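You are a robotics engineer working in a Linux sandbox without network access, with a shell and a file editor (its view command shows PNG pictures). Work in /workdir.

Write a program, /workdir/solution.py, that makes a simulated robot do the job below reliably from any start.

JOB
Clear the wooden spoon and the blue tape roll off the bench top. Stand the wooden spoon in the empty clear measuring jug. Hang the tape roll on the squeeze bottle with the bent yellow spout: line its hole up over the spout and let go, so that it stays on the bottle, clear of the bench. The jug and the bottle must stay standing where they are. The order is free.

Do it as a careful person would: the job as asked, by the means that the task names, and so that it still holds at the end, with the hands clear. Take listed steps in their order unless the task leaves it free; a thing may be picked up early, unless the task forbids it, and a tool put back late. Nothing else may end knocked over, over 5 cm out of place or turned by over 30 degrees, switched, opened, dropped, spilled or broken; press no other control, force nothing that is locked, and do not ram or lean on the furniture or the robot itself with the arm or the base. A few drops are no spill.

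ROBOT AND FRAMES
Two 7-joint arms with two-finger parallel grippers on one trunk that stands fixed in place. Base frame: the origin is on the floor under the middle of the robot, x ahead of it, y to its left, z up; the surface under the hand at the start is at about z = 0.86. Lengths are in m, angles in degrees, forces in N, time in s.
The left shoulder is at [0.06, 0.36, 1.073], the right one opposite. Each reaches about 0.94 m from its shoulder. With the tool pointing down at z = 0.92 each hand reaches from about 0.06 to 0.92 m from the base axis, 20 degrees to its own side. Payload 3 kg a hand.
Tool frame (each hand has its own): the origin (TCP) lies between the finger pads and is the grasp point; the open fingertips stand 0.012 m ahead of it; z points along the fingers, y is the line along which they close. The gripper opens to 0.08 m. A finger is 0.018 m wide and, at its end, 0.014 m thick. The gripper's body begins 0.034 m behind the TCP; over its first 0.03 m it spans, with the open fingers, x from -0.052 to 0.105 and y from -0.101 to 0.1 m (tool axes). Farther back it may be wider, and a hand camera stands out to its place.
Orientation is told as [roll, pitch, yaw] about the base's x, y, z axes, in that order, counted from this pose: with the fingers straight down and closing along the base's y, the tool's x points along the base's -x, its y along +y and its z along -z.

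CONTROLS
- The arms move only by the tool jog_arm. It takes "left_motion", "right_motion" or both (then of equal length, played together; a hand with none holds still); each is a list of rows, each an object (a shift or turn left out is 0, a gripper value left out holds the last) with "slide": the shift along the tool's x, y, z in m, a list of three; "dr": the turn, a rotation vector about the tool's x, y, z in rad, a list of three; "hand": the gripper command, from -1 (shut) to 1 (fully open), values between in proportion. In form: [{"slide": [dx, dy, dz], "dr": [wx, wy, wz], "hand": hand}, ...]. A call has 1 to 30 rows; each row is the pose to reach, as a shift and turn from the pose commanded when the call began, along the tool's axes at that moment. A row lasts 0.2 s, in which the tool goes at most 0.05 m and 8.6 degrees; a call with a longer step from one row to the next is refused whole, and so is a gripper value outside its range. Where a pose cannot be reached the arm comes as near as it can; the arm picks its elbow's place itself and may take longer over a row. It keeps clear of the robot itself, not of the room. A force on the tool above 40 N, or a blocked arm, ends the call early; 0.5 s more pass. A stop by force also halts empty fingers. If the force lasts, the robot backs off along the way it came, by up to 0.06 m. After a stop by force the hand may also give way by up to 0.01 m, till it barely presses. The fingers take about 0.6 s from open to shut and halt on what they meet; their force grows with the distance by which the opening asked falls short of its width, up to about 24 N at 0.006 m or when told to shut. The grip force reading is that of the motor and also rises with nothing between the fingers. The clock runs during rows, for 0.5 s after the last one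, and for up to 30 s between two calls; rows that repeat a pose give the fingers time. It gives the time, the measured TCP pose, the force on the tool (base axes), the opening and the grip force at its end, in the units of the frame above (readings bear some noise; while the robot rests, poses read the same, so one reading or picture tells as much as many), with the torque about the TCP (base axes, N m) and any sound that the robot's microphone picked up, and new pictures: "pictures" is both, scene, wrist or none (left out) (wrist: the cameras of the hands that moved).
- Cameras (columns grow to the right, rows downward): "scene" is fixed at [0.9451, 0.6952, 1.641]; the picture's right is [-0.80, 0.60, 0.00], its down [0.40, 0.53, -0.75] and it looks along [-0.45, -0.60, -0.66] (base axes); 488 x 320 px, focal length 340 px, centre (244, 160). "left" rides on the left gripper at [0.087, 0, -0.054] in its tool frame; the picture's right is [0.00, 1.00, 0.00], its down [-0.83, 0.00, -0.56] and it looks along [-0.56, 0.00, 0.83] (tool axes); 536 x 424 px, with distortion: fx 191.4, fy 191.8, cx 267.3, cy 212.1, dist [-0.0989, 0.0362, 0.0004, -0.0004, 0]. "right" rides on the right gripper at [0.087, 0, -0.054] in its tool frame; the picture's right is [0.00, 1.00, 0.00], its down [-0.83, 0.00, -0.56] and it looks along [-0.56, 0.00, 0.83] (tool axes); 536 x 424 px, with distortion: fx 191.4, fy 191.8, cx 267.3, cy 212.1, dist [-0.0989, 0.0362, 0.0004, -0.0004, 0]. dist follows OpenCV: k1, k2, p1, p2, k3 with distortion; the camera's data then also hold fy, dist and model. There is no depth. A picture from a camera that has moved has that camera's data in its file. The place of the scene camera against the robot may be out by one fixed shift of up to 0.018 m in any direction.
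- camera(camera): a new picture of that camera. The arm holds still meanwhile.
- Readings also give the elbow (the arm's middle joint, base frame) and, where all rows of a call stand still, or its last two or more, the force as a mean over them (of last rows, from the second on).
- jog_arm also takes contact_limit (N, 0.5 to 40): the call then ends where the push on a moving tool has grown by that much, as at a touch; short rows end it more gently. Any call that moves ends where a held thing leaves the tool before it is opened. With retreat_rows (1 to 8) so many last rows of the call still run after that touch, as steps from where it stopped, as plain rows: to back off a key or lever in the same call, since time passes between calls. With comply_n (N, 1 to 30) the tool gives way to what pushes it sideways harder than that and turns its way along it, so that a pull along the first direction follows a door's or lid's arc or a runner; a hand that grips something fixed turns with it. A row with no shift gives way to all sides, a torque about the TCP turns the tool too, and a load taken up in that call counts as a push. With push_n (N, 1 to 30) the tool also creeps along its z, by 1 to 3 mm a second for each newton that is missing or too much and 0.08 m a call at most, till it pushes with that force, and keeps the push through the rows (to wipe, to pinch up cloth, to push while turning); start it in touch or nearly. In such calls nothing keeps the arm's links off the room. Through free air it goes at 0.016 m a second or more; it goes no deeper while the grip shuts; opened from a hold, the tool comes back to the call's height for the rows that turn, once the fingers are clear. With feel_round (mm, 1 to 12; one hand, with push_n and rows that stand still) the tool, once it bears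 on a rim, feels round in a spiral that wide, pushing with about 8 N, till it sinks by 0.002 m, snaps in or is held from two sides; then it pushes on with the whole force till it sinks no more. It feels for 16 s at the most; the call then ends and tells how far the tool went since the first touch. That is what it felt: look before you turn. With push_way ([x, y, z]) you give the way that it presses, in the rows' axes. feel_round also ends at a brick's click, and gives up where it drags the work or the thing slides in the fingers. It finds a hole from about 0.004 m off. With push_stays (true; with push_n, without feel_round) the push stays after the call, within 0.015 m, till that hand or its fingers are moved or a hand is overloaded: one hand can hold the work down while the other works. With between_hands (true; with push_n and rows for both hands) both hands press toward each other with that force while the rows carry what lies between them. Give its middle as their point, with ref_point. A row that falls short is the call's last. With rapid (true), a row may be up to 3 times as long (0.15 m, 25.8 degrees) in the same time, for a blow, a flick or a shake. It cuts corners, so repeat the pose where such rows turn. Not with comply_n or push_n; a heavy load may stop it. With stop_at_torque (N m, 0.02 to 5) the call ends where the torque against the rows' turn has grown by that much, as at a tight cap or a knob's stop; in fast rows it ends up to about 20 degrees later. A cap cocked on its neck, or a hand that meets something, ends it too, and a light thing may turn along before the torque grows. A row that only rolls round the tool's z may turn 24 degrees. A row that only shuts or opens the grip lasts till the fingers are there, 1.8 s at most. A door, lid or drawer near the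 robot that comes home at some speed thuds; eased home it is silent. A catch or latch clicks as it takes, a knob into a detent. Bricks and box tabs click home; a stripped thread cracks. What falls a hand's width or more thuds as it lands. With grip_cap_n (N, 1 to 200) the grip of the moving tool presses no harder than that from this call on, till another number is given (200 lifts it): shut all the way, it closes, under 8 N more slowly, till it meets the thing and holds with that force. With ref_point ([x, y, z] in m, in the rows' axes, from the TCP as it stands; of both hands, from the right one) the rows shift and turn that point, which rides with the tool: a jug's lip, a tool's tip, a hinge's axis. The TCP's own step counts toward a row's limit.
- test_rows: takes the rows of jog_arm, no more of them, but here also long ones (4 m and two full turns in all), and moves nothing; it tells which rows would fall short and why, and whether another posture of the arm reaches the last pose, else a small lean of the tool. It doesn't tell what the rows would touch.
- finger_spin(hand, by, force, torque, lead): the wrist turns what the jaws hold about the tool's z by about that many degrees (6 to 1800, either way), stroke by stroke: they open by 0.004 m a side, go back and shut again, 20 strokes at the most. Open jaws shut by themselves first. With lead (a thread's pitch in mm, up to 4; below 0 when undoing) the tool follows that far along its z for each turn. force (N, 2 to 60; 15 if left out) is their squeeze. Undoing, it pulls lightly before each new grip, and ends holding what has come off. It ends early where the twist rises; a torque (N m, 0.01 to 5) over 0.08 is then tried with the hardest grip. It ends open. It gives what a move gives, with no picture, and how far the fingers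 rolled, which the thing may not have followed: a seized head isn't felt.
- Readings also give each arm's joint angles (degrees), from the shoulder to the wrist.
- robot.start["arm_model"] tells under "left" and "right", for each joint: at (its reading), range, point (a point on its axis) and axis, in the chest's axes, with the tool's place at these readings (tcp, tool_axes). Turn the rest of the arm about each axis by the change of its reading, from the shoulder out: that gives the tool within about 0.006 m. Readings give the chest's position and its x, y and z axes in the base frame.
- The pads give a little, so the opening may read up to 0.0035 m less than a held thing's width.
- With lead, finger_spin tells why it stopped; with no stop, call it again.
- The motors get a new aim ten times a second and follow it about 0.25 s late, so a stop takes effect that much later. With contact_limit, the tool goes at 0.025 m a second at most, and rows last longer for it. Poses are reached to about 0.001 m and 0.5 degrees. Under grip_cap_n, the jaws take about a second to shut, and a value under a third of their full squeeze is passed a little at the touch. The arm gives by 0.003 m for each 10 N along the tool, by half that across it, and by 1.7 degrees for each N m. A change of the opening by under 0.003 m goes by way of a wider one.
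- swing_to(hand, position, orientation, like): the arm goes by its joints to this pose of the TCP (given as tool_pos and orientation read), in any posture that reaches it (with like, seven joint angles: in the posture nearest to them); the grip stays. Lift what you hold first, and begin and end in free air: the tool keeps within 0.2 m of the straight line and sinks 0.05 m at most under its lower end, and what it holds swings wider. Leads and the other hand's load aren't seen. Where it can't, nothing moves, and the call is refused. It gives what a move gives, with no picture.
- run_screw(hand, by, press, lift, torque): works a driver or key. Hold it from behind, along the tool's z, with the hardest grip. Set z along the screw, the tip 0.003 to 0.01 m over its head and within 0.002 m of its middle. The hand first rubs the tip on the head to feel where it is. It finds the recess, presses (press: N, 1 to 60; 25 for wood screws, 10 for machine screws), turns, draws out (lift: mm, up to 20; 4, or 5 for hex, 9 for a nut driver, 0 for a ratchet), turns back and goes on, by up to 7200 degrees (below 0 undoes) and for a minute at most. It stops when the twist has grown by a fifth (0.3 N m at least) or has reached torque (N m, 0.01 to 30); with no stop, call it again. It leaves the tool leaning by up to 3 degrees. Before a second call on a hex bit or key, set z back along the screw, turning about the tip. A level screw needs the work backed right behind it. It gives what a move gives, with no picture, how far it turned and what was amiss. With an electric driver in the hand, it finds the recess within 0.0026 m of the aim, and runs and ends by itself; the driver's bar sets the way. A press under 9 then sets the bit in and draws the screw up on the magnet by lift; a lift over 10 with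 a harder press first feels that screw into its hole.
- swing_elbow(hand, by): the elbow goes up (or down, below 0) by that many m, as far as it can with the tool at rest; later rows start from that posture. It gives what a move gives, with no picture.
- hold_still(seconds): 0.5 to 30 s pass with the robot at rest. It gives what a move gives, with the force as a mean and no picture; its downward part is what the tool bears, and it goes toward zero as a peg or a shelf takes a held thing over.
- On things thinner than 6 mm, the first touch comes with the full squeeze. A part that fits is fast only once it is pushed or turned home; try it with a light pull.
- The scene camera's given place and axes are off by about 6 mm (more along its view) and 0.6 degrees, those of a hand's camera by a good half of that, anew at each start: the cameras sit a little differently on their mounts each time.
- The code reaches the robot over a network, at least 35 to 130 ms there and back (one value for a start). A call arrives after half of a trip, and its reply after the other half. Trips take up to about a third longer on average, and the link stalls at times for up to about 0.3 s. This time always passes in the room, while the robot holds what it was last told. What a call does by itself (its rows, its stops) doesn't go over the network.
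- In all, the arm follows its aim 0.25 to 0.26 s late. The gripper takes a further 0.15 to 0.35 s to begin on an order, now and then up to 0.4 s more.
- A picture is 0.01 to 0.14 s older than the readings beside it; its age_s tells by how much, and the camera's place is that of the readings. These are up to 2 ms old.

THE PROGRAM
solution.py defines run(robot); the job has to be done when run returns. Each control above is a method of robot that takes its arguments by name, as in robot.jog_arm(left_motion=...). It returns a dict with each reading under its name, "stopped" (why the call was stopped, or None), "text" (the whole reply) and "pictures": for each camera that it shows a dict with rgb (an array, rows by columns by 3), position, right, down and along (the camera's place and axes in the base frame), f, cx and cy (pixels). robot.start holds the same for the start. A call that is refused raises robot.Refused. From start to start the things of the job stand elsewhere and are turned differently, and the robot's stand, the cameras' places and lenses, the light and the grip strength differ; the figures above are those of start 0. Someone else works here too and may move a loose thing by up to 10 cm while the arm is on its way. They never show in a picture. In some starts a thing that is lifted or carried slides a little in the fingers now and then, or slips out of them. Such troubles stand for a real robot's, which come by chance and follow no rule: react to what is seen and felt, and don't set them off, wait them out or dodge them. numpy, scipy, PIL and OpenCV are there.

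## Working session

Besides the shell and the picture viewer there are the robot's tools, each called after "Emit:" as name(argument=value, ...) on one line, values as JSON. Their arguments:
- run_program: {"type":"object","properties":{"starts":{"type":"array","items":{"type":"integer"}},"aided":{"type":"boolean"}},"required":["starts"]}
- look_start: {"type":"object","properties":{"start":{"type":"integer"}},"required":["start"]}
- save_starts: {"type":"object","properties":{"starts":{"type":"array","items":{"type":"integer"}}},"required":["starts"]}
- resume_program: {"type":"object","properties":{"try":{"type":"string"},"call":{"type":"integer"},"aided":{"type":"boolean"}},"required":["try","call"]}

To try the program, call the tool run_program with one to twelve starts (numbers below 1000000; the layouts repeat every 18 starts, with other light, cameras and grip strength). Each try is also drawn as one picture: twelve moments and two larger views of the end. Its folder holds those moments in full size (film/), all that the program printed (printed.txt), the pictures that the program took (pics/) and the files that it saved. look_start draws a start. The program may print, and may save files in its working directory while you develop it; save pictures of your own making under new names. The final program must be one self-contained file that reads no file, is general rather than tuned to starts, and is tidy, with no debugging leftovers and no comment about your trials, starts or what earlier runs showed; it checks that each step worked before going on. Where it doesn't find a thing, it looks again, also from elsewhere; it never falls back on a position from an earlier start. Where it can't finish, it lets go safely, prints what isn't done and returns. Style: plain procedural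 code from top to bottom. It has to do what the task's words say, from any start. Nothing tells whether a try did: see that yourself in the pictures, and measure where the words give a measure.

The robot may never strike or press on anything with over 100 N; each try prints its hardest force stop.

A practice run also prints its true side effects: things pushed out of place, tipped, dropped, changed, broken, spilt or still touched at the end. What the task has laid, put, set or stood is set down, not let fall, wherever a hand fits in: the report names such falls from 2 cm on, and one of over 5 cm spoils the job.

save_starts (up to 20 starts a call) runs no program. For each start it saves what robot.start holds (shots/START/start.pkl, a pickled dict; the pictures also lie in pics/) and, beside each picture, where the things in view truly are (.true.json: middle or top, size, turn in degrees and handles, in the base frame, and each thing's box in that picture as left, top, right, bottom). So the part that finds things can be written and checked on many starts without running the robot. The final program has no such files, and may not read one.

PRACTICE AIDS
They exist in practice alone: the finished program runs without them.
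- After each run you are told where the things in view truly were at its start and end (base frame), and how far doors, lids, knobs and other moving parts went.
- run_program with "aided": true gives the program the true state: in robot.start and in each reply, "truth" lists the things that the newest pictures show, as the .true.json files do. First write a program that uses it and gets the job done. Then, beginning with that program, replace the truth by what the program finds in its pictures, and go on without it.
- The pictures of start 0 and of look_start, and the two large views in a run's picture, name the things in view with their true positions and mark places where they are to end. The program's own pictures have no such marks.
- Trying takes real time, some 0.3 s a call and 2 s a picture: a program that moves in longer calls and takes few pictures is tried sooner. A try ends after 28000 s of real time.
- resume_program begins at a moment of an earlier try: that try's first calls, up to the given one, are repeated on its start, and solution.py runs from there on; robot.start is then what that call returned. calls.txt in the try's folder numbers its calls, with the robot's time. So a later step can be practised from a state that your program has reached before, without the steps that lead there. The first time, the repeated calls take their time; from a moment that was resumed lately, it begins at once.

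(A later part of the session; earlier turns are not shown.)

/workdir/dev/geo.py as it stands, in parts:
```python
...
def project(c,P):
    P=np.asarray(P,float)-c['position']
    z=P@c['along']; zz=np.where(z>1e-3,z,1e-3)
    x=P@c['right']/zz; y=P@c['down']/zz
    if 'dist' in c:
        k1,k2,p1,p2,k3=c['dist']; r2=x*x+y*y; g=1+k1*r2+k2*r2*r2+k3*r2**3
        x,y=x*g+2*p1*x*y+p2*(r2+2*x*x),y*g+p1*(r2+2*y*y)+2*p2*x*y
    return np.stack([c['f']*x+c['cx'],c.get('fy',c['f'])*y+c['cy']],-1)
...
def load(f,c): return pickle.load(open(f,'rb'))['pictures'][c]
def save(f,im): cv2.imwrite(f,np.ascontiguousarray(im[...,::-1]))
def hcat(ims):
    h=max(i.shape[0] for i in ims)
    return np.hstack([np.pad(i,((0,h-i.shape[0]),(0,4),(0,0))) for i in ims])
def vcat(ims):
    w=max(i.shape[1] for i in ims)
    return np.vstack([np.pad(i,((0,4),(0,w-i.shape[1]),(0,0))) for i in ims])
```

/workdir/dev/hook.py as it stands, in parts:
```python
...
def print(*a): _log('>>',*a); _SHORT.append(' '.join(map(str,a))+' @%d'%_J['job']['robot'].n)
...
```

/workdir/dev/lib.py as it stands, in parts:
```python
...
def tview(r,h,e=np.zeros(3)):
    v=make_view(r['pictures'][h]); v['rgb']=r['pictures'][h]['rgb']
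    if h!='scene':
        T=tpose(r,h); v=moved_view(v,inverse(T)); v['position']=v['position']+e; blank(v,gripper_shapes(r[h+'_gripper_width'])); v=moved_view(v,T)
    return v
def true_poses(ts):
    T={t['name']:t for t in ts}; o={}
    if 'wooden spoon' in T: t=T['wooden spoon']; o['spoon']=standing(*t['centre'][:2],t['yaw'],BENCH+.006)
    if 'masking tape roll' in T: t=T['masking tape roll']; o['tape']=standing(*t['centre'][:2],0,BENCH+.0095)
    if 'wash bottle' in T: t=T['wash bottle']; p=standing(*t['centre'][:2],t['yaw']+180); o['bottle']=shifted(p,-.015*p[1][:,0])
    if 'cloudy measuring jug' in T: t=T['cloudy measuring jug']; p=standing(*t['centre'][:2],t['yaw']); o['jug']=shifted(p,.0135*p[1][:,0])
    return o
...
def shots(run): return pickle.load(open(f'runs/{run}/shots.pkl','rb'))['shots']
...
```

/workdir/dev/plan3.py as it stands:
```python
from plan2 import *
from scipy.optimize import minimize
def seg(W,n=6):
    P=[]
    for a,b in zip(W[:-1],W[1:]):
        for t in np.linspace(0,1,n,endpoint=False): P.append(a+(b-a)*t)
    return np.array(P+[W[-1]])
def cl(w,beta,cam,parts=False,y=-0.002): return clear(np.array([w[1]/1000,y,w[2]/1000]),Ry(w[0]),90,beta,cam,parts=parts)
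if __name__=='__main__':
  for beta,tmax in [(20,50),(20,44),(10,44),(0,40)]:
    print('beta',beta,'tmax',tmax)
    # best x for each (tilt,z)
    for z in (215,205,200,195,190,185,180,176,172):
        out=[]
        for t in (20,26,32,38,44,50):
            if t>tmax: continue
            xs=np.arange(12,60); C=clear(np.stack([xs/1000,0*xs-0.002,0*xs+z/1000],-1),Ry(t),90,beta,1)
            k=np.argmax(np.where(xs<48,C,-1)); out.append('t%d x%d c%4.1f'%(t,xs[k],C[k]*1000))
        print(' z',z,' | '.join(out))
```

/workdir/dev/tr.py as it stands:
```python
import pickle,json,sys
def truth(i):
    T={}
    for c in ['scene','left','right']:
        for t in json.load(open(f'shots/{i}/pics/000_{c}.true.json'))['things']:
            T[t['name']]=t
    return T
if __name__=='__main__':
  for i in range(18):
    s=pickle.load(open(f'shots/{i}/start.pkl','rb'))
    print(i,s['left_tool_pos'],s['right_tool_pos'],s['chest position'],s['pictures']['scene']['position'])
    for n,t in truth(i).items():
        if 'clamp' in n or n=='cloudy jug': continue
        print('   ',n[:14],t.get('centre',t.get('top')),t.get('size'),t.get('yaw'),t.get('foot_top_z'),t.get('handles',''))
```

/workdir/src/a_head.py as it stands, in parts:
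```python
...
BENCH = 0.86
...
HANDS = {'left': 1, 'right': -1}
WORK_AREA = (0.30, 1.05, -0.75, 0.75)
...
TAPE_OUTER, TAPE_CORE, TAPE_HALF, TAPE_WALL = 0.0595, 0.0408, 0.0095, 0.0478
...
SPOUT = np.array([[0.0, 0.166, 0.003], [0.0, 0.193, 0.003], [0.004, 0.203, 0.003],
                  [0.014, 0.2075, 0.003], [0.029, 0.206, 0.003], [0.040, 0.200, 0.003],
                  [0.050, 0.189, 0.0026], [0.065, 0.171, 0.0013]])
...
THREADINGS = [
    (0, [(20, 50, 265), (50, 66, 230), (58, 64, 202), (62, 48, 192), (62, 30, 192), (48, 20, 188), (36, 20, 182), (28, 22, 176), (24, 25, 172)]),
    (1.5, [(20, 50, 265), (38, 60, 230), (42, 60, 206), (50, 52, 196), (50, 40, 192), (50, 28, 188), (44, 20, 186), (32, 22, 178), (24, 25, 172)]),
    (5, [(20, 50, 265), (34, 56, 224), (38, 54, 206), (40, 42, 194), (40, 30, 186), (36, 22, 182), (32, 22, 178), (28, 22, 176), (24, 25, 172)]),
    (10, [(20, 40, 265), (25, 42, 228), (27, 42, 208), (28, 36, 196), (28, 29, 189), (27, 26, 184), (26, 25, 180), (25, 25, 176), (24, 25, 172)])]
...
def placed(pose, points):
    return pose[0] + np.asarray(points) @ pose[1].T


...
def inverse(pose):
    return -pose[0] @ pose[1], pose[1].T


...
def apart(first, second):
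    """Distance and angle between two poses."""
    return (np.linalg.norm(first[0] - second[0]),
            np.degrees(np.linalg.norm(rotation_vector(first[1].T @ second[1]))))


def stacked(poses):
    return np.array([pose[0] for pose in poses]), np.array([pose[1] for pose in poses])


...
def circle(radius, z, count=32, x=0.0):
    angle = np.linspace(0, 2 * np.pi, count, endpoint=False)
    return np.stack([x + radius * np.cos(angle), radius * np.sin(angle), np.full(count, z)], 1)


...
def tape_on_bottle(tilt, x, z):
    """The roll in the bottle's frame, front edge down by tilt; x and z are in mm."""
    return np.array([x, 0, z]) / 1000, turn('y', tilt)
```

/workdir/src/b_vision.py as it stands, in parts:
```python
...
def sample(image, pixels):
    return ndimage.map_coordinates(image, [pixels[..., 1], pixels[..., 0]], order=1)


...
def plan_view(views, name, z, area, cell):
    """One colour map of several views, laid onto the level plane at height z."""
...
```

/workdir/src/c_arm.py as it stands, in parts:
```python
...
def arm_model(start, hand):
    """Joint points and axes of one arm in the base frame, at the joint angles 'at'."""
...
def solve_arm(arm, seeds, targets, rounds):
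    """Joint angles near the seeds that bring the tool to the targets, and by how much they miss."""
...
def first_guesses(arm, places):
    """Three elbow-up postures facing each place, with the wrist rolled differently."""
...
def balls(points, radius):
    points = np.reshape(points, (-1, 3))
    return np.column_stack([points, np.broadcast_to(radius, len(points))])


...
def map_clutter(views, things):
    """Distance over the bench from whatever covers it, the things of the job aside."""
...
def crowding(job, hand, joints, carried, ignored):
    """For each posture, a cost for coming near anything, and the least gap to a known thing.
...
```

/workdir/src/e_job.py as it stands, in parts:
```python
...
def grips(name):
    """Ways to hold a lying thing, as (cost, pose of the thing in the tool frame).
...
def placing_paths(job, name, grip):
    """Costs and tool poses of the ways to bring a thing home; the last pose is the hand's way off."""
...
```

```bash
cd /workdir && cut -c1-130 runs/015_start7/log.txt | sed -n '20,62p'; echo; cut -c1-130 runs/015_start6/log.txt | sed -n '20,70p'; echo;  cut -c1-130 runs/015_start2/log.txt | sed -n '5,40p'
```

```text
plan tape left style 10 path 4 [  16.   39.  -19.   86.  -24.   44. -102.] t 95.6
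  swing 49 1.4s [-1.  0.  2. -1. -1.  1.  1.] [ 0.3 -0.2 -0.5]
  refit 50 tape s0.97 [-1.   3.2] 0.0 err [0 2 0]
  refit 52 tape s0.94 [ 0.1 -0.2] 0.0 err [0 2 0]
  refit 54 tape s0.92 [ 0.3 -0.4] 0.0 err [0 2 0]
  held tape s0.97 [-1.  46.8  9.1] turn [0.1 0.5 0. ] w 0.0238 err [0 2 1]
>> Setback: the tape cannot be brought home in this grip
  locate jug [ 0.749 -0.391  0.86 ] 0.23
  locate bottle [0.738 0.161 0.86 ] 0.49
  locate spoon [ 0.726 -0.438  0.981] 0.33 0.65
  locate tape [0.864 0.379 0.869] 0.85 0.1
plan tape left style 11 path 3 [  19.   38.  -25.   93.  -33.   26. -105.] t 154.5
  swing 77 1.2s [-1. -0.  1. -0. -1.  0.  1.] [ 0.1 -0.4  0.5]
  refit 78 tape s0.96 [-0.5  3.5] 0.0 err [0 3 0]
  refit 80 tape s0.92 [ 0.  -0.3] 0.0 err [0 2 0]
  refit 82 tape s0.91 [ 0.3 -0.3] 0.0 err [0 2 0]
  held tape s0.96 [-1.7 46.4  8.1] turn [0.3 0.9 0.3] w 0.0228 err [0 3 1]
place 3 [  29.   30.  -11.   69.  -24.   84. -113.]
  held tape s0.98 [-1.8 46.2  8.2] turn [ 0.  -0.3  0. ] w 0.0228 err [0 2 1]
  refit 87 bottle s0.56 [0.4 3.5] -3.5 err [0 2 0]
place 3 [  29.   28.  -10.   72.  -25.   81. -116.]
  held tape s0.97 [-2.3 45.9  8.4] turn [-0.1 -0.1 -0.1] w 0.0228 err [0 2 0]
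  held tape s0.96 [-2.4 46.2  8. ] turn [-0.1  0.2 -0.1] w 0.0228 err [0 2 0]
  held tape s0.98 [-2.  45.8  8.4] turn [ 0.4 -0.3  0.3] w 0.0228 err [0 3 1]
>> Setback: the left hand ended 0.008 m short (out of reach)
>> While backing out: the left hand ended 0.008 m short (out of reach)
  held tape s0.97 [-2.1 46.3  8.1] turn [-0.1  0.2 -0.1] w 0.0228 err [0 2 1]
place 3 [  29.   28.  -10.   72.  -25.   81. -116.]
  held tape s0.98 [-1.5 46.1  8.5] turn [ 0.1 -0.2  0.1] w 0.0232 err [1 2 0]
  refit 98 bottle s0.57 [-0.1  0.3] 0.2 err [0 2 0]
place 3 [  29.   28.  -10.   72.  -25.   80. -115.]
  held tape s0.97 [-2.1 46.4  8.3] turn [-0.3  0.1 -0.3] w 0.0229 err [0 2 0]
  held tape s0.96 [-1.9 45.8  8.3] turn [0.  0.5 0. ] w 0.0229 err [0 2 1]
  held tape s0.98 [-2.  45.7  8.4] turn [ 0.3 -0.6  0.3] w 0.0229 err [0 3 0]
>> Setback: the left hand ended 0.008 m short (out of reach)
>> While backing out: the left hand ended 0.008 m short (out of reach)
  held tape s0.97 [-2.  46.2  8.6] turn [-0.1 -0.  -0.1] w 0.0231 err [0 2 0]
place 3 [  29.   28.  -10.   72.  -25.   81. -115.]
  held tape s0.98 [-1.7 46.1  8.3] turn [0.1 0.3 0.1] w 0.0231 err [0 3 1]
  refit 109 bottle s0.57 [-0.3  0.2] 0.3 err [ 1  3 -1]
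place 3 [  29.   28.  -10.   72.  -25.   81. -115.]
  held tape s0.97 [-1.8 46.3  8.5] turn [ 0.  -0.2  0. ] w 0.0228 err [0 3 1]
  held tape s0.97 [-1.8 46.3  8.4] turn [0.1 0.1 0.1] w 0.0228 err [0 2 1]

  locate jug [ 0.551 -0.427  0.86 ] 0.35
  locate bottle [0.728 0.132 0.86 ] 0.47
  locate spoon [ 0.536 -0.479  0.991] 0.32 0.61
  locate tape [0.784 0.377 0.869] 0.88
plan tape left style 8 path 6 [ 16.  30. -16.  94. -14.  58. -80.] t 92.3
  swing 49 1.3s [-1. -0.  1.  0. -1.  0.  1.] [-0.1  0.3 -0.3]
  refit 50 tape s0.97 [0.8 5.2] 0.0 err [-2  0  0]
  refit 52 tape s0.91 [0.5 0. ] 0.0 err [-1  1  0]
  refit 54 tape s0.78 [ 0.8 -0.2] 0.0 err [-1  0  0]
  held tape s0.96 [-1.8 47.2  9. ] turn [-0.   0.6 -0. ] w 0.022 err [-1  1 -1]
>> Setback: the tape cannot be brought home in this grip
  locate jug [ 0.551 -0.428  0.86 ] 0.35
  locate bottle [0.727 0.132 0.86 ] 0.47
  locate spoon [ 0.536 -0.479  0.988] 0.32 0.6
  locate tape [0.783 0.38  0.869] 0.88 0.05
plan tape left style 2 path 3 [  -2.   37.    7.   85.  -26.   48. -116.] t 147.7
  refit 77 tape s0.94 [2.3 5.3] 0.0 err [-1  1  0]
  refit 79 tape s0.92 [ 0.1 -0.3] 0.0 err [-1  0  0]
  refit 81 tape s0.86 [ 0.1 -0.4] 0.0 err [-1  0  0]
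  held tape s0.97 [ -1.3 -48.7   7.3] turn [ 0.2 -0.3  0.1] w 0.0235 err [0 1 0]
>> Setback: the tape cannot be brought home in this grip
  locate jug [ 0.551 -0.427  0.86 ] 0.37
  locate bottle [0.728 0.132 0.86 ] 0.47
  locate spoon [ 0.536 -0.479  0.987] 0.32 0.6
  locate tape [0.783 0.382 0.869] 0.88 0.04
plan tape left style 9 path 8 [  2.  31.   0.  89.  -8.  64. -55.] t 204.4
  refit 104 tape s0.96 [0.9 4.1] 0.0 err [-2  0  0]
  refit 106 tape s0.88 [0.7 0.1] 0.0 err [-1  0  0]
  refit 108 tape s0.76 [0.8 0.3] 0.0 err [-1  0  0]
  held tape s0.97 [-0.8 47.4  8.3] turn [ 0.6 -0.   0.1] w 0.0232 err [-1  0  0]
place 0 [ 6. 36.  8. 58. 20. 88. 41.]
  held tape s0.98 [-0.3 47.7  9. ] turn [-0.   0.5 -0. ] w 0.0232 err [ 0 -1  0]
  refit 113 bottle s0.47 [ 1.6 -0.1] -0.7 err [ 0 -2 -1]
place 0 [ 6. 37.  8. 57. 19. 89. 40.]
  held tape s0.96 [-0.6 47.8  8.4] turn [ 0.  -0.2  0. ] w 0.0232 err [ 0 -1  0]
  held tape s0.96 [ 0.4 47.2  8.9] turn [0.3 0.2 0. ] w 0.0231 err [-1 -1  1]
  held tape s0.96 [ 0.7 46.8  9.3] turn [0.1 0.  0. ] w 0.0231 err [-1 -2  2]
  held tape s0.89 [-0.  47.3  9. ] turn [-0.1 -0.1 -0. ] w 0.0231 err [ 0 -1  0]
  locate jug [ 0.551 -0.427  0.86 ] 0.35
  locate bottle [0.728 0.134 0.86 ] 0.36
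  locate spoon [ 0.535 -0.479  0.985] 0.32 0.59
  locate tape [0.732 0.149 1.006] 0.12 0.64
>> Done: the spoon is at the jug.
>> Done: the tape is at the bottle.

plan spoon right style 1 path 0 [ 46.  15.   0. 115.  -8.  55. -54.] t 31.0
  swing 17 1.3s [-1. -0.  2.  0. -1. -0.  1.] [ 0.  -0.1 -0.4]
  refit 18 spoon s0.53 [-4.2  1.7] -0.0 err [-1 -1  0]
  refit 20 spoon s0.39 [ 1.6 -3.9] 0.6 err [ 0 -5  0]
  refit 22 spoon s0.45 [ 2.  -7.1] 0.4 err [ 1 -8  0]
  held spoon s0.85 [34.5  2.2  6.6] turn [ 0.1  7.7 -0.8] w 0.0109 err [-7 19  6]
>> Setback: the spoon cannot be brought home in this grip
  locate jug [ 0.501 -0.417  0.86 ] 0.3
  locate bottle [0.64  0.163 0.86 ] 0.48
  locate spoon [ 0.49  -0.008  0.866] 0.63 0.12
  locate tape [0.534 0.346 0.869] 0.8
plan spoon right style 0 path 0 [ 91.  21. -48. 115.  11.  55. 113.] t 88.4
  swing 45 1.2s [-2. -1.  2.  0. -1. -0.  1.] [ 0.4 -0.4  0.2]
  refit 46 spoon s0.59 [-2.2 -0.3] 0.1 err [ 0 -1  0]
  refit 48 spoon s0.02 [20.9 11. ] 3.2 err [ 87 -30   0]
>> Setback: the spoon has left its place
plan spoon right style 0 path 0 [ 92.  21. -49. 115.  11.  55. 113.] t 103.4
  refit 52 spoon s0.04 [29.5  1.3] -3.8 err [ 96 -40   0]
  refit 52 spoon s0.55 [-2.2  8.3] -1.8 err [2 1 0]
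  refit 52 spoon s0.53 [-3.6  4.6] 2.8 err [-15  64   0]
  locate spoon [0.424 0.034 0.866] 0.55 0.0
>> Setback: the spoon has been moved
plan spoon right style 0 path 0 [115.  31. -67. 116.  25.  59. 113.] t 108.5
  refit 56 spoon s0.55 [-1.4 -2.5] 1.2 err [ 0 -1  0]
  refit 58 spoon s0.44 [0.7 0.4] 0.1 err [ 1 -1  0]
STOP 59 116.1 stopped in row 5 (right hand): the force on the tool changed by as much as was asked; the commanded pose now lies on
  refit 60 spoon s0.35 [0.7 0.2] -0.2 err [ 1 -1  0]
  held spoon s0.79 [-53.9  -0.5  14.9] turn [0.  0.7 0.1] w 0.0108 err [ 0 -1  1]
place 9 [ -5.  -8. -11. 115.  34. 110.  45.]
  held spoon s0.74 [-53.8  -0.4  14. ] turn [-0.  -0.2 -0.1] w 0.0108 err [ 0 -1  1]
  refit 66 jug s0.74 [-0.4 -1.7] -0.0 err [ 1 -2 -1]
place 9 [ -5.  -8. -11. 115.  34. 111.  45.]
  swing 68 2.2s [ 1. -0. -1.  0. -0. -0.  0.] [-0.4  0.1 -0.2]
  held spoon s0.73 [-53.6  -0.4  13.5] turn [-0.  -0.1 -0. ] w 0.0108 err [ 1 -1  1]
  held spoon s0.75 [-53.4  -0.3  13.7] turn [-0.   0.2 -0. ] w 0.0108 err [ 1 -2  1]
  locate jug [ 0.502 -0.418  0.86 ] 0.27
```

```bash
cd /workdir && grep -E '^(13[6-9]|14[0-9]) ' runs/015_start8/all.txt | cut -c1-150; echo; grep -E '^(8[6-9]|9[0-9]) ' runs/015_start7/all.txt | cut -c1-150; echo; grep -E '^(8[6-9]|9[0-2]) ' runs/015_start1/all.txt | cut -c1-150; ls runs/015_start7 runs/015_start7/pics | head -30
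```

```text
136 t208.8 r 6 [0.5576, 0.0648, 0.9039] [-0.1, 8.2, 91.1] F[0.3, -0.1, -0.6] w0.0402 g0.1 0
138 t210.8 r 5 [0.5591, 0.064, 0.8736] [-0.1, 8.2, 91.1] F[-0.5, 0.1, 0.8] w0.0401 g0.1 0
140 t212.2 r 2 [0.5591, 0.064, 0.8735] [0.0, 8.2, 91.1] F[-0.2, -0.3, 0.1] w0.0108 g24.7 0
141 t214.6 r 9 [0.5586, 0.0649, 0.9623] [0.0, 8.1, 91.1] F[-0.1, 0.0, 0.5] w0.0108 g25.4 0
143 t216.2 r 4 [0.5586, 0.0648, 0.9623] [-0.1, 8.1, 91.1] F[0.2, 0.2, 0.1] w0.0108 g24.7 0
144 t219.0 r 11 [0.5575, 0.0663, 0.9645] [0.1, 7.7, 91.6] F[0.0, -0.1, -0.4] w0.0109 g25.0 0
145 t223.6 r 13 [0.5598, 0.064, 0.8741] [0.0, 8.4, 91.1] F[-0.8, 1.2, 1.1] w0.0109 g25.3 0
146 t224.6 r 2 [0.5598, 0.0636, 0.8736] [0.1, 8.0, 91.1] F[-0.3, -1.8, 1.9] w0.0397 g0.0 0
147 t226.1 l 2 [0.3483, 0.6184, 1.2694] [-0.4, -0.2, 0.3] F[0.5, 0.2, 0.1] w0.0798 g0.0 0
148 t231.9 r 26 [0.3509, -0.6203, 1.2714] [-0.2, 0.2, -0.1] F[0.7, 0.7, 0.1] w0.0381 g0.1 0
149 t233.7 r 2 [0.351, -0.6202, 1.2715] [-0.2, 0.2, -0.1] F[0.1, 0.6, -0.3] w0.08 g0.1 0

86 t181.3 l 22 [0.6712, 0.061, 1.165] [-15.8, 25.2, -139.5] F[0.3, 0.8, -1.4] w0.0228 g26.8 0
88 t184.3 l 9 [0.7487, 0.195, 1.1433] [-15.6, 25.3, -143.3] F[0.1, -0.8, -1.1] w0.0228 g26.9 0
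90 t186.6 l 7 [0.7511, 0.1947, 1.1101] [-18.9, 21.4, -144.9] F[-0.5, -0.8, -1.6] w0.0228 g26.5 0
92 t188.9 l 7 [0.7475, 0.1949, 1.0801] [-20.8, 19.2, -145.1] F[-0.3, 0.5, -1.6] w0.0228 g27.1 0
94 t191.1 l 7 [0.7363, 0.1948, 1.0702] [-18.6, 20.7, -144.5] F[2.2, 1.3, 10.9] w0.0228 g27.2 0
95 t194.6 l 14 [0.7474, 0.1936, 1.1358] [-16.6, 25.6, -143.9] F[-0.1, 1.0, -1.5] w0.0228 g27.1 0
97 t197.4 l 9 [0.6725, 0.0643, 1.1639] [-16.1, 25.7, -143.6] F[-0.3, -0.3, -0.9] w0.0232 g26.9 0
99 t200.3 l 9 [0.7459, 0.1958, 1.1428] [-15.0, 25.5, -142.7] F[-0.3, -0.4, -1.4] w0.0229 g27.2 0

86 t157.5 l 17 [0.7932, 0.0148, 0.9628] [0.1, -8.2, -96.9] F[-1.6, 0.1, -0.1] w0.04 g0.0 0
88 t160.2 l 6 [0.7889, 0.0113, 0.9038] [0.1, -8.2, -96.9] F[0.1, -0.2, -0.5] w0.04 g0.0 0
90 t161.3 l 5 [0.7896, 0.0108, 0.8979] [0.2, -8.2, -96.9] F[0.0, 0.0, 0.6] w0.04 g0.0 0
91 t163.5 l 8 [0.7907, 0.0192, 0.9581] [0.0, -8.2, -96.9] F[0.4, -0.7, 0.1] w0.04 g0.1 0
92 t165.8 l 2 [0.7907, 0.0192, 0.9581] [0.0, -8.2, -96.9] F[-0.8, -0.3, -0.3] w0.0498 g0.1 0
runs/015_start7:
all.txt
calls.txt
film
film.png
log.txt
pics
printed.txt
shots.pkl
solution.py

runs/015_start7/pics:
000_left.json
000_left.png
000_right.json
000_right.png
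000_scene.json
000_scene.png
008_left.json
008_left.png
010_left.json
010_left.png
014_right.json
014_right.png
017_right.json
017_right.png
023_right.json
023_right.png
025_right.json
025_right.png
```

View /workdir/runs/015_start7/film.png

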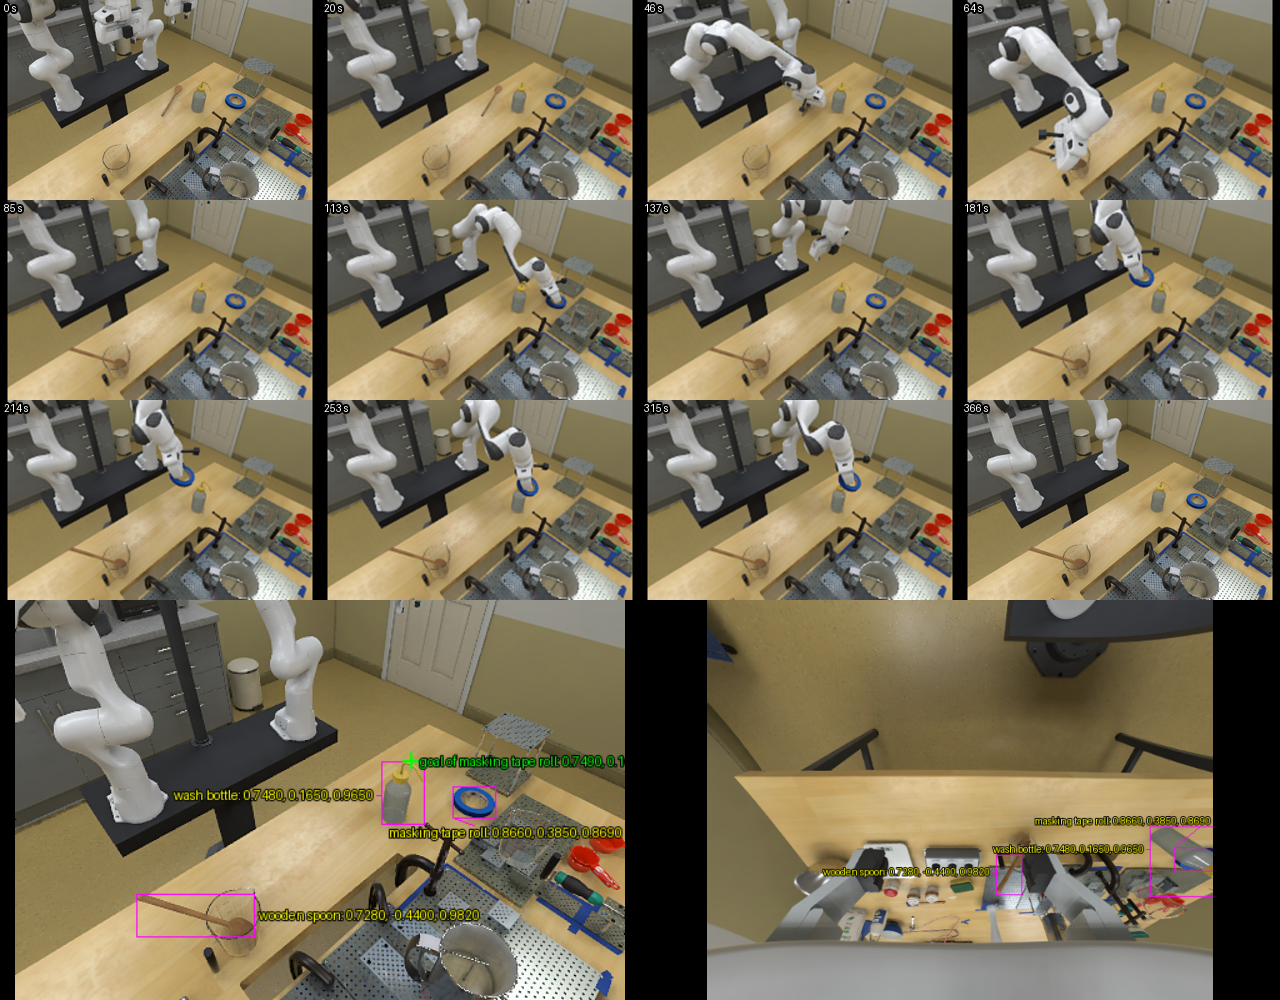

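```bash
cd /workdir && cat dev/plan4.py | head -30; cat > dev/t10.py <<'EOF'
from lib import *
def job_of(run,n):
    D=pickle.load(open(f'runs/{run}/shots.pkl','rb')); d=[x for x in D['shots'] if x['n']>=n][0]
    job={'now':d,'arms':{h:arm_model(D['start'],h) for h in HANDS},'things':dict(d['things']),'held':d['held'],'failed':[],'camera_error':d['cam']}
    V=[tview(x,list(x['pictures'])[0],d['cam'][list(x['pictures'])[0]]) for x in D['shots'][:4]]
    job['clutter']=map_clutter(V,true_poses(sum([x['truth'] for x in D['shots'][:4]],[])))
    return job,d,V
def ring_gap(pose,pts):
    L=placed(inverse(pose),pts[:,:3]); r=np.hypot(L[:,0],L[:,1])
    a=np.maximum(TAPE_CORE-r,r-TAPE_OUTER); b=np.abs(L[:,2])-TAPE_HALF
    g=np.hypot(np.maximum(a,0),np.maximum(b,0))+np.minimum(np.maximum(a,b),0)-pts[:,3]
    return g.min(),pts[g.argmin()]
def bottle_pts():
    sp=np.array([np.interp(np.arange(0,7.01,.1),range(len(SPOUT)),c) for c in SPOUT.T]).T
    return np.vstack([balls(np.insert(sp[:,:2],1,0,axis=1),sp[:,2])]+[balls(circle(r,z,60),0) for r,z in [(0.0212,z) for z in np.arange(.143,.1661,.002)]+[(0.037,0.103),(0.0345,0.116),(0.029,0.129)]])
if __name__=='__main__':
    B=bottle_pts()
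    for c,rows in THREADINGS:
        R=np.array(rows,float); out=[]
        for a,b in zip(R,R[1:]):
            g=min((ring_gap(tape_on_bottle(*(a+(b-a)*t)),B) for t in np.linspace(0,1,8)),key=lambda x:x[0]); out.append('%.1f@%d'%(1000*g[0],1000*g[1][0]))
        print(c,out)
    for run,n in (('015_start7',56),('015_start7',85),('015_start6',56),('015_start6',83),('015_start6',112),('015_start1',100)):
        job,d,V=job_of(run,n); H=job['held']; h=H['hand']; arm=job['arms'][h]
        style=min(range(12),key=lambda s:apart(grips('tape')[s][1],H['pose'])[1]+1000*apart(grips('tape')[s][1],H['pose'])[0])
        print(run,n,'style',style)
        for g in (grips('tape')[style][1],H['pose']):
            costs,paths=placing_paths(job,'tape',g); o=[]
            for p in paths:
                q=first_guesses(arm,p[0][0][None]); M=[];Q=[]
                for k,T in enumerate(p):
                    q,m=solve_arm(arm,q,stacked([T]*3),40); M.append(m); Q.append(q)
                b=np.max(M,0).argmin(); Q=np.array(Q)[:,b]
                c,gap=crowding(job,h,Q,np.zeros((0,4)),['tape'])
                o.append('miss %4.1f@%d gap %4.1f@%d c%.1f'%(1000*np.max(M,0)[b],np.array(M)[:,b].argmax(),1000*gap.min(),gap.argmin(),c.max()))
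            print('   ',' | '.join(o))
EOF
python3 dev/t10.py
```

```text
from plan3 import *
from scipy.sparse import coo_matrix
from scipy.sparse.csgraph import dijkstra
import itertools
xs=np.arange(6,80,2); zs=np.arange(166,250,2)
X,Z=np.meshgrid(xs,zs,indexing='ij'); c=np.stack([X/1000,0*X-0.002,Z/1000],-1)
for beta,tmax in [(20,50),(20,62),(10,46),(0,40)]:
    ts=np.arange(16,tmax+1,2)
    C=np.array([clear(c,Ry(t),90,beta,1) for t in ts])*1000
    W=np.where(C>0.5,1+(12/np.maximum(C,0.5))**5,1e12); idx=np.arange(C.size).reshape(C.shape)
    I,J,V=[],[],[]
    for d in itertools.product((-1,0,1),repeat=3):
        if d<=(0,0,0): continue
        a=tuple(slice(max(0,-k),C.shape[i]-max(0,k)) for i,k in enumerate(d)); b=tuple(slice(max(0,k),C.shape[i]-max(0,-k)) for i,k in enumerate(d))
        I+=[idx[a].ravel()];J+=[idx[b].ravel()];V+=[((W[a]+W[b])*np.linalg.norm(np.array(d)*[.7,1,1])).ravel()]
    G=coo_matrix((np.concatenate(V),(np.concatenate(I),np.concatenate(J))),shape=(C.size,C.size))
    s=idx[list(ts).index(30),list(xs).index(50),-1]; e=idx[list(ts).index(28),list(xs).index(22),list(zs).index(174)]
    D,P=dijkstra(G,directed=False,indices=s,return_predecessors=True)
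    path=[];n=e
    while n>=0: k=np.unravel_index(n,C.shape); path.append((int(ts[k[0]]),int(xs[k[1]]),int(zs[k[2]]),round(float(C[k]),1))); n=P[n]
    print(beta,tmax,path[::-1][::3],path[0])
0 ['27.6@62', '13.0@65', '12.5@65', '9.3@65', '11.2@63', '6.8@65', '5.0@65', '5.0@65']
1.5 ['31.6@59', '16.6@21', '11.0@17', '7.3@65', '5.3@65', '7.6@65', '6.1@65', '5.5@65']
5 ['27.7@60', '13.3@14', '5.8@8', '3.3@65', '3.1@65', '5.6@65', '5.0@65', '5.0@65']
10 ['25.3@53', '11.8@7', '2.2@65', '-0.7@65', '-1.2@65', '-1.2@65', '-0.4@65', '2.5@65']
015_start7 56 style 10
    miss 195.8@2 gap -45.0@3 c27.6 | miss 31.5@3 gap  1.3@8 c3.8 | miss  0.0@6 gap  1.3@8 c3.8 | miss  0.0@4 gap  1.3@8 c3.8
    miss 105.6@2 gap  7.3@5 c2.8 | miss 75.6@3 gap  9.2@8 c2.6 | miss 47.0@2 gap  9.2@8 c2.6 | miss  4.3@2 gap  9.1@8 c2.6
015_start7 85 style 11
    miss 38.6@2 gap  0.6@8 c4.0 | miss  3.1@3 gap  0.6@8 c4.0 | miss  0.0@6 gap  0.6@8 c4.0 | miss  0.0@4 gap  0.6@8 c4.0
    miss 194.6@2 gap -26.4@4 c13.2 | miss 177.8@3 gap -23.5@5 c13.8 | miss  9.8@2 gap  7.6@8 c2.9 | miss  0.0@9 gap  7.6@8 c2.9
015_start6 56 style 8
    miss  0.0@1 gap  4.3@8 c3.3 | miss  0.0@3 gap  4.3@8 c3.3 | miss  0.0@2 gap  4.3@8 c3.3 | miss  0.1@5 gap  4.3@8 c3.3
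    miss  5.9@9 gap  9.2@8 c2.6 | miss  5.9@9 gap  9.2@8 c2.6 | miss  5.9@9 gap  9.2@8 c2.6 | miss  6.7@0 gap  9.2@8 c2.6
015_start6 83 style 2
    miss  0.0@7 gap  4.3@8 c3.3 | miss  0.0@8 gap  4.3@8 c3.3 | miss  0.0@9 gap  4.3@8 c3.3 | miss  0.1@4 gap  4.3@8 c3.3
    miss  6.2@0 gap  6.4@8 c3.1 | miss  6.2@0 gap  6.4@8 c3.0 | miss  6.2@0 gap  6.4@8 c3.1 | miss  7.1@0 gap  6.5@8 c3.0
015_start6 112 style 1
    miss  0.0@5 gap  5.5@8 c3.0 | miss  0.0@7 gap  5.5@8 c3.0 | miss  0.0@3 gap  5.5@8 c3.0 | miss  0.0@2 gap  5.5@8 c3.0
    miss  0.0@0 gap  8.0@8 c2.8 | miss  0.0@1 gap  8.0@8 c2.8 | miss  0.0@6 gap  8.0@8 c2.8 | miss  0.0@1 gap  8.0@8 c2.8
015_start1 100 style 1
    miss 62.2@2 gap  9.9@8 c2.4 | miss 52.8@3 gap  9.9@8 c2.4 | miss 46.7@1 gap 10.0@8 c2.4 | miss 40.1@0 gap 10.0@8 c2.4
    miss 90.3@2 gap  5.4@8 c3.1 | miss 82.4@1 gap  5.3@8 c3.1 | miss 78.0@1 gap  5.4@8 c3.1 | miss 72.2@0 gap  5.5@8 c3.1
```

```bash
cd /workdir && cat > dev/t11.py <<'EOF'
from t10 import *
def stereo(a,b,cell=0.002):
    area=(0.3,1.05,min(a['position'][1],b['position'][1])-0.6,max(a['position'][1],b['position'][1])+0.6)
    if a['position'][1]>b['position'][1]: a,b=b,a
    ims=[np.clip(128+50*plan_view([v],'light',BENCH,area,cell),0,255).astype(np.uint8) for v in (a,b)]
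    m=cv2.StereoSGBM_create(-8,128,5,P1=200,P2=1600,disp12MaxDiff=1,uniquenessRatio=12,speckleWindowSize=60,speckleRange=2,mode=cv2.STEREO_SGBM_MODE_HH)
    d=m.compute(*ims)/16
    i,j=np.nonzero(d>-8)
    foot=np.stack([area[0]+i*cell,area[2]+j*cell,np.full(len(i),BENCH)],1)
    s=d[i,j]*cell; share=s/(s+b['position'][1]-a['position'][1])
    P=foot+share[:,None]*(a['position']-foot)
    ok=(sample(a['valid'],project(a,P))>.9)&(sample(b['valid'],project(b,P))>.9)
    return P[ok],ims,d
def addlight(v):
    l=np.log(cv2.GaussianBlur(v['rgb'].astype(np.float32),(0,0),0.6)+6)[...,1]; v['light']=l-np.median(l)
def raster(P,cell=0.005):
    H=np.full((150,300),-1.0); ij=np.round((P[:,:2]-WORK_AREA[::2])/cell).astype(int); ok=((ij>=0)&(ij<H.shape)).all(1)
    np.maximum.at(H,tuple(ij[ok].T),P[ok,2]-BENCH); return H
def colour(H,k=4):
    im=cv2.applyColorMap(np.clip(H/0.25*255,0,255).astype(np.uint8),cv2.COLORMAP_TURBO)[...,::-1].copy(); im[H<-.5]=128
    return cv2.resize(im,None,fx=k,fy=k,interpolation=cv2.INTER_NEAREST)
if __name__=='__main__':
    job,d,V=job_of('015_start1',18)
    for v in V: addlight(v); print(v['position'])
    t=time.time(); R=[stereo(V[a],V[b]) for a,b in ((0,2),(0,1),(2,3))]; print(time.time()-t)
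    top=np.stack([plan_view(V,c,BENCH,WORK_AREA,0.00125) for c in ['light']*3],-1); top=np.clip(150*np.exp(top/1.2),0,255).astype(np.uint8)
    save('pics/st1.png',vcat([top[200:],colour(raster(R[0][0]))[200:],colour(raster(np.vstack([R[1][0],R[2][0]])))[200:]]))
EOF
sed -n '/def save/,/^def [a-gi-uw-z]/p' dev/geo.py | head; python3 dev/t11.py
```

```text
def save(f,im): cv2.imwrite(f,np.ascontiguousarray(im[...,::-1]))
def hcat(ims):
    h=max(i.shape[0] for i in ims)
    return np.hstack([np.pad(i,((0,h-i.shape[0]),(0,4),(0,0))) for i in ims])
def vcat(ims):
    w=max(i.shape[1] for i in ims)
    return np.vstack([np.pad(i,((0,4),(0,w-i.shape[1]),(0,0))) for i in ims])
[0.577 0.094 1.28 ]
[0.58 0.44 1.28]
[ 0.579 -0.103  1.277]
[ 0.579 -0.446  1.276]
0.7568230628967285
```

View /workdir/pics/st1.png

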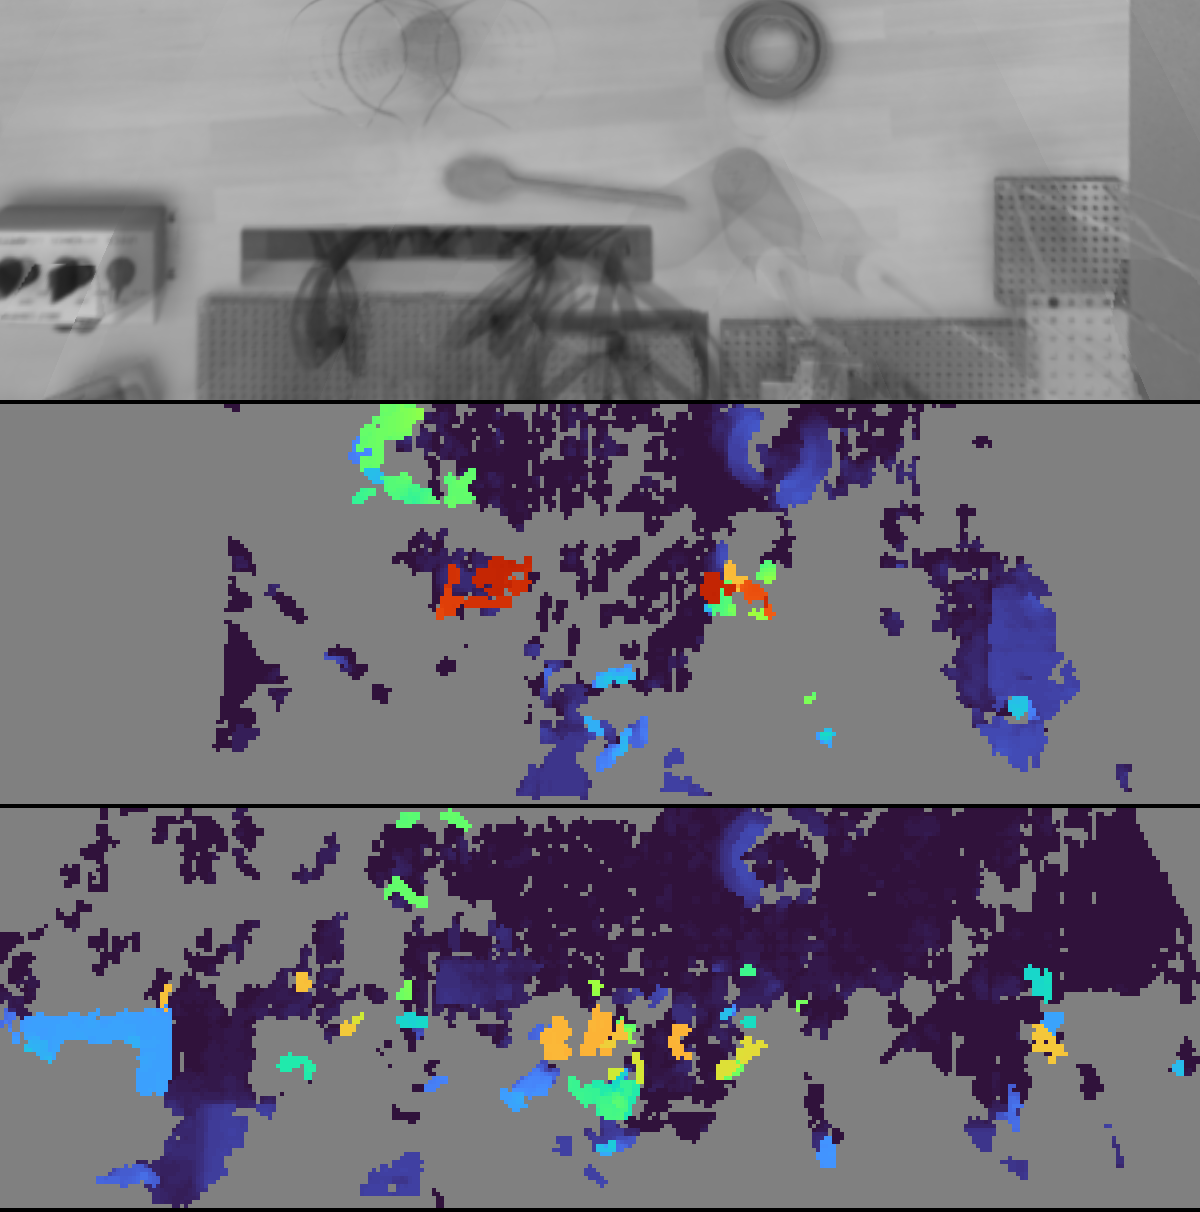

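```bash
cd /workdir && cat > dev/t12.py <<'EOF'
from t11 import *
def hull(V,mode):
    cell=0.005
    xs, ys = (np.arange(*WORK_AREA[k:k + 2], cell) for k in (0, 2)); zs=np.arange(0.01,0.26,0.01)
    P=np.stack(np.meshgrid(xs,ys,BENCH+zs,indexing='ij'),-1)
    seen=[];L=[];B=[]
    for v in V:
        px=project(v,P); seen.append(sample(v['valid'],px)>.9); L.append(sample(v['light'],px)); B.append(sample(v['bare'],px))
    seen=np.array(seen);L=np.array(L);B=np.array(B)
    hi=np.where(seen,L,-9).max(0); lo=np.where(seen,L,9).min(0); bare=(B*seen).max(0)
    if mode==0: s=bare<.5
    if mode==1: s=hi<-1.0
    if mode==2: s=(bare<.5)&(hi-lo<.35)
    s&=seen.sum(0)>=3
    return (s*zs).max(2)
if __name__=='__main__':
    run=sys.argv[1]
    job,d,V=job_of(run,18); st=pickle.load(open(f'runs/{run}/shots.pkl','rb'))['start']
    V+=[tview(st,h,d['cam'][h]) for h in HANDS]
    for v in V: addlight(v)
    top=np.stack([plan_view(V,c,BENCH,WORK_AREA,0.00125) for c in ['light']*3],-1); top=np.clip(150*np.exp(top/1.2),0,255).astype(np.uint8)
    t=time.time(); Hs=[hull(V,m) for m in range(3)]; print(time.time()-t)
    save('pics/st2.png',vcat([top[300:]]+[colour(H)[300:] for H in Hs]))
    save('pics/st3.png',vcat([hcat([V[0]['rgb'],V[2]['rgb']]),hcat([V[1]['rgb'],V[4]['rgb']])]))
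EOF
python3 dev/t12.py 015_start1
```

```text
2.4977874755859375
```

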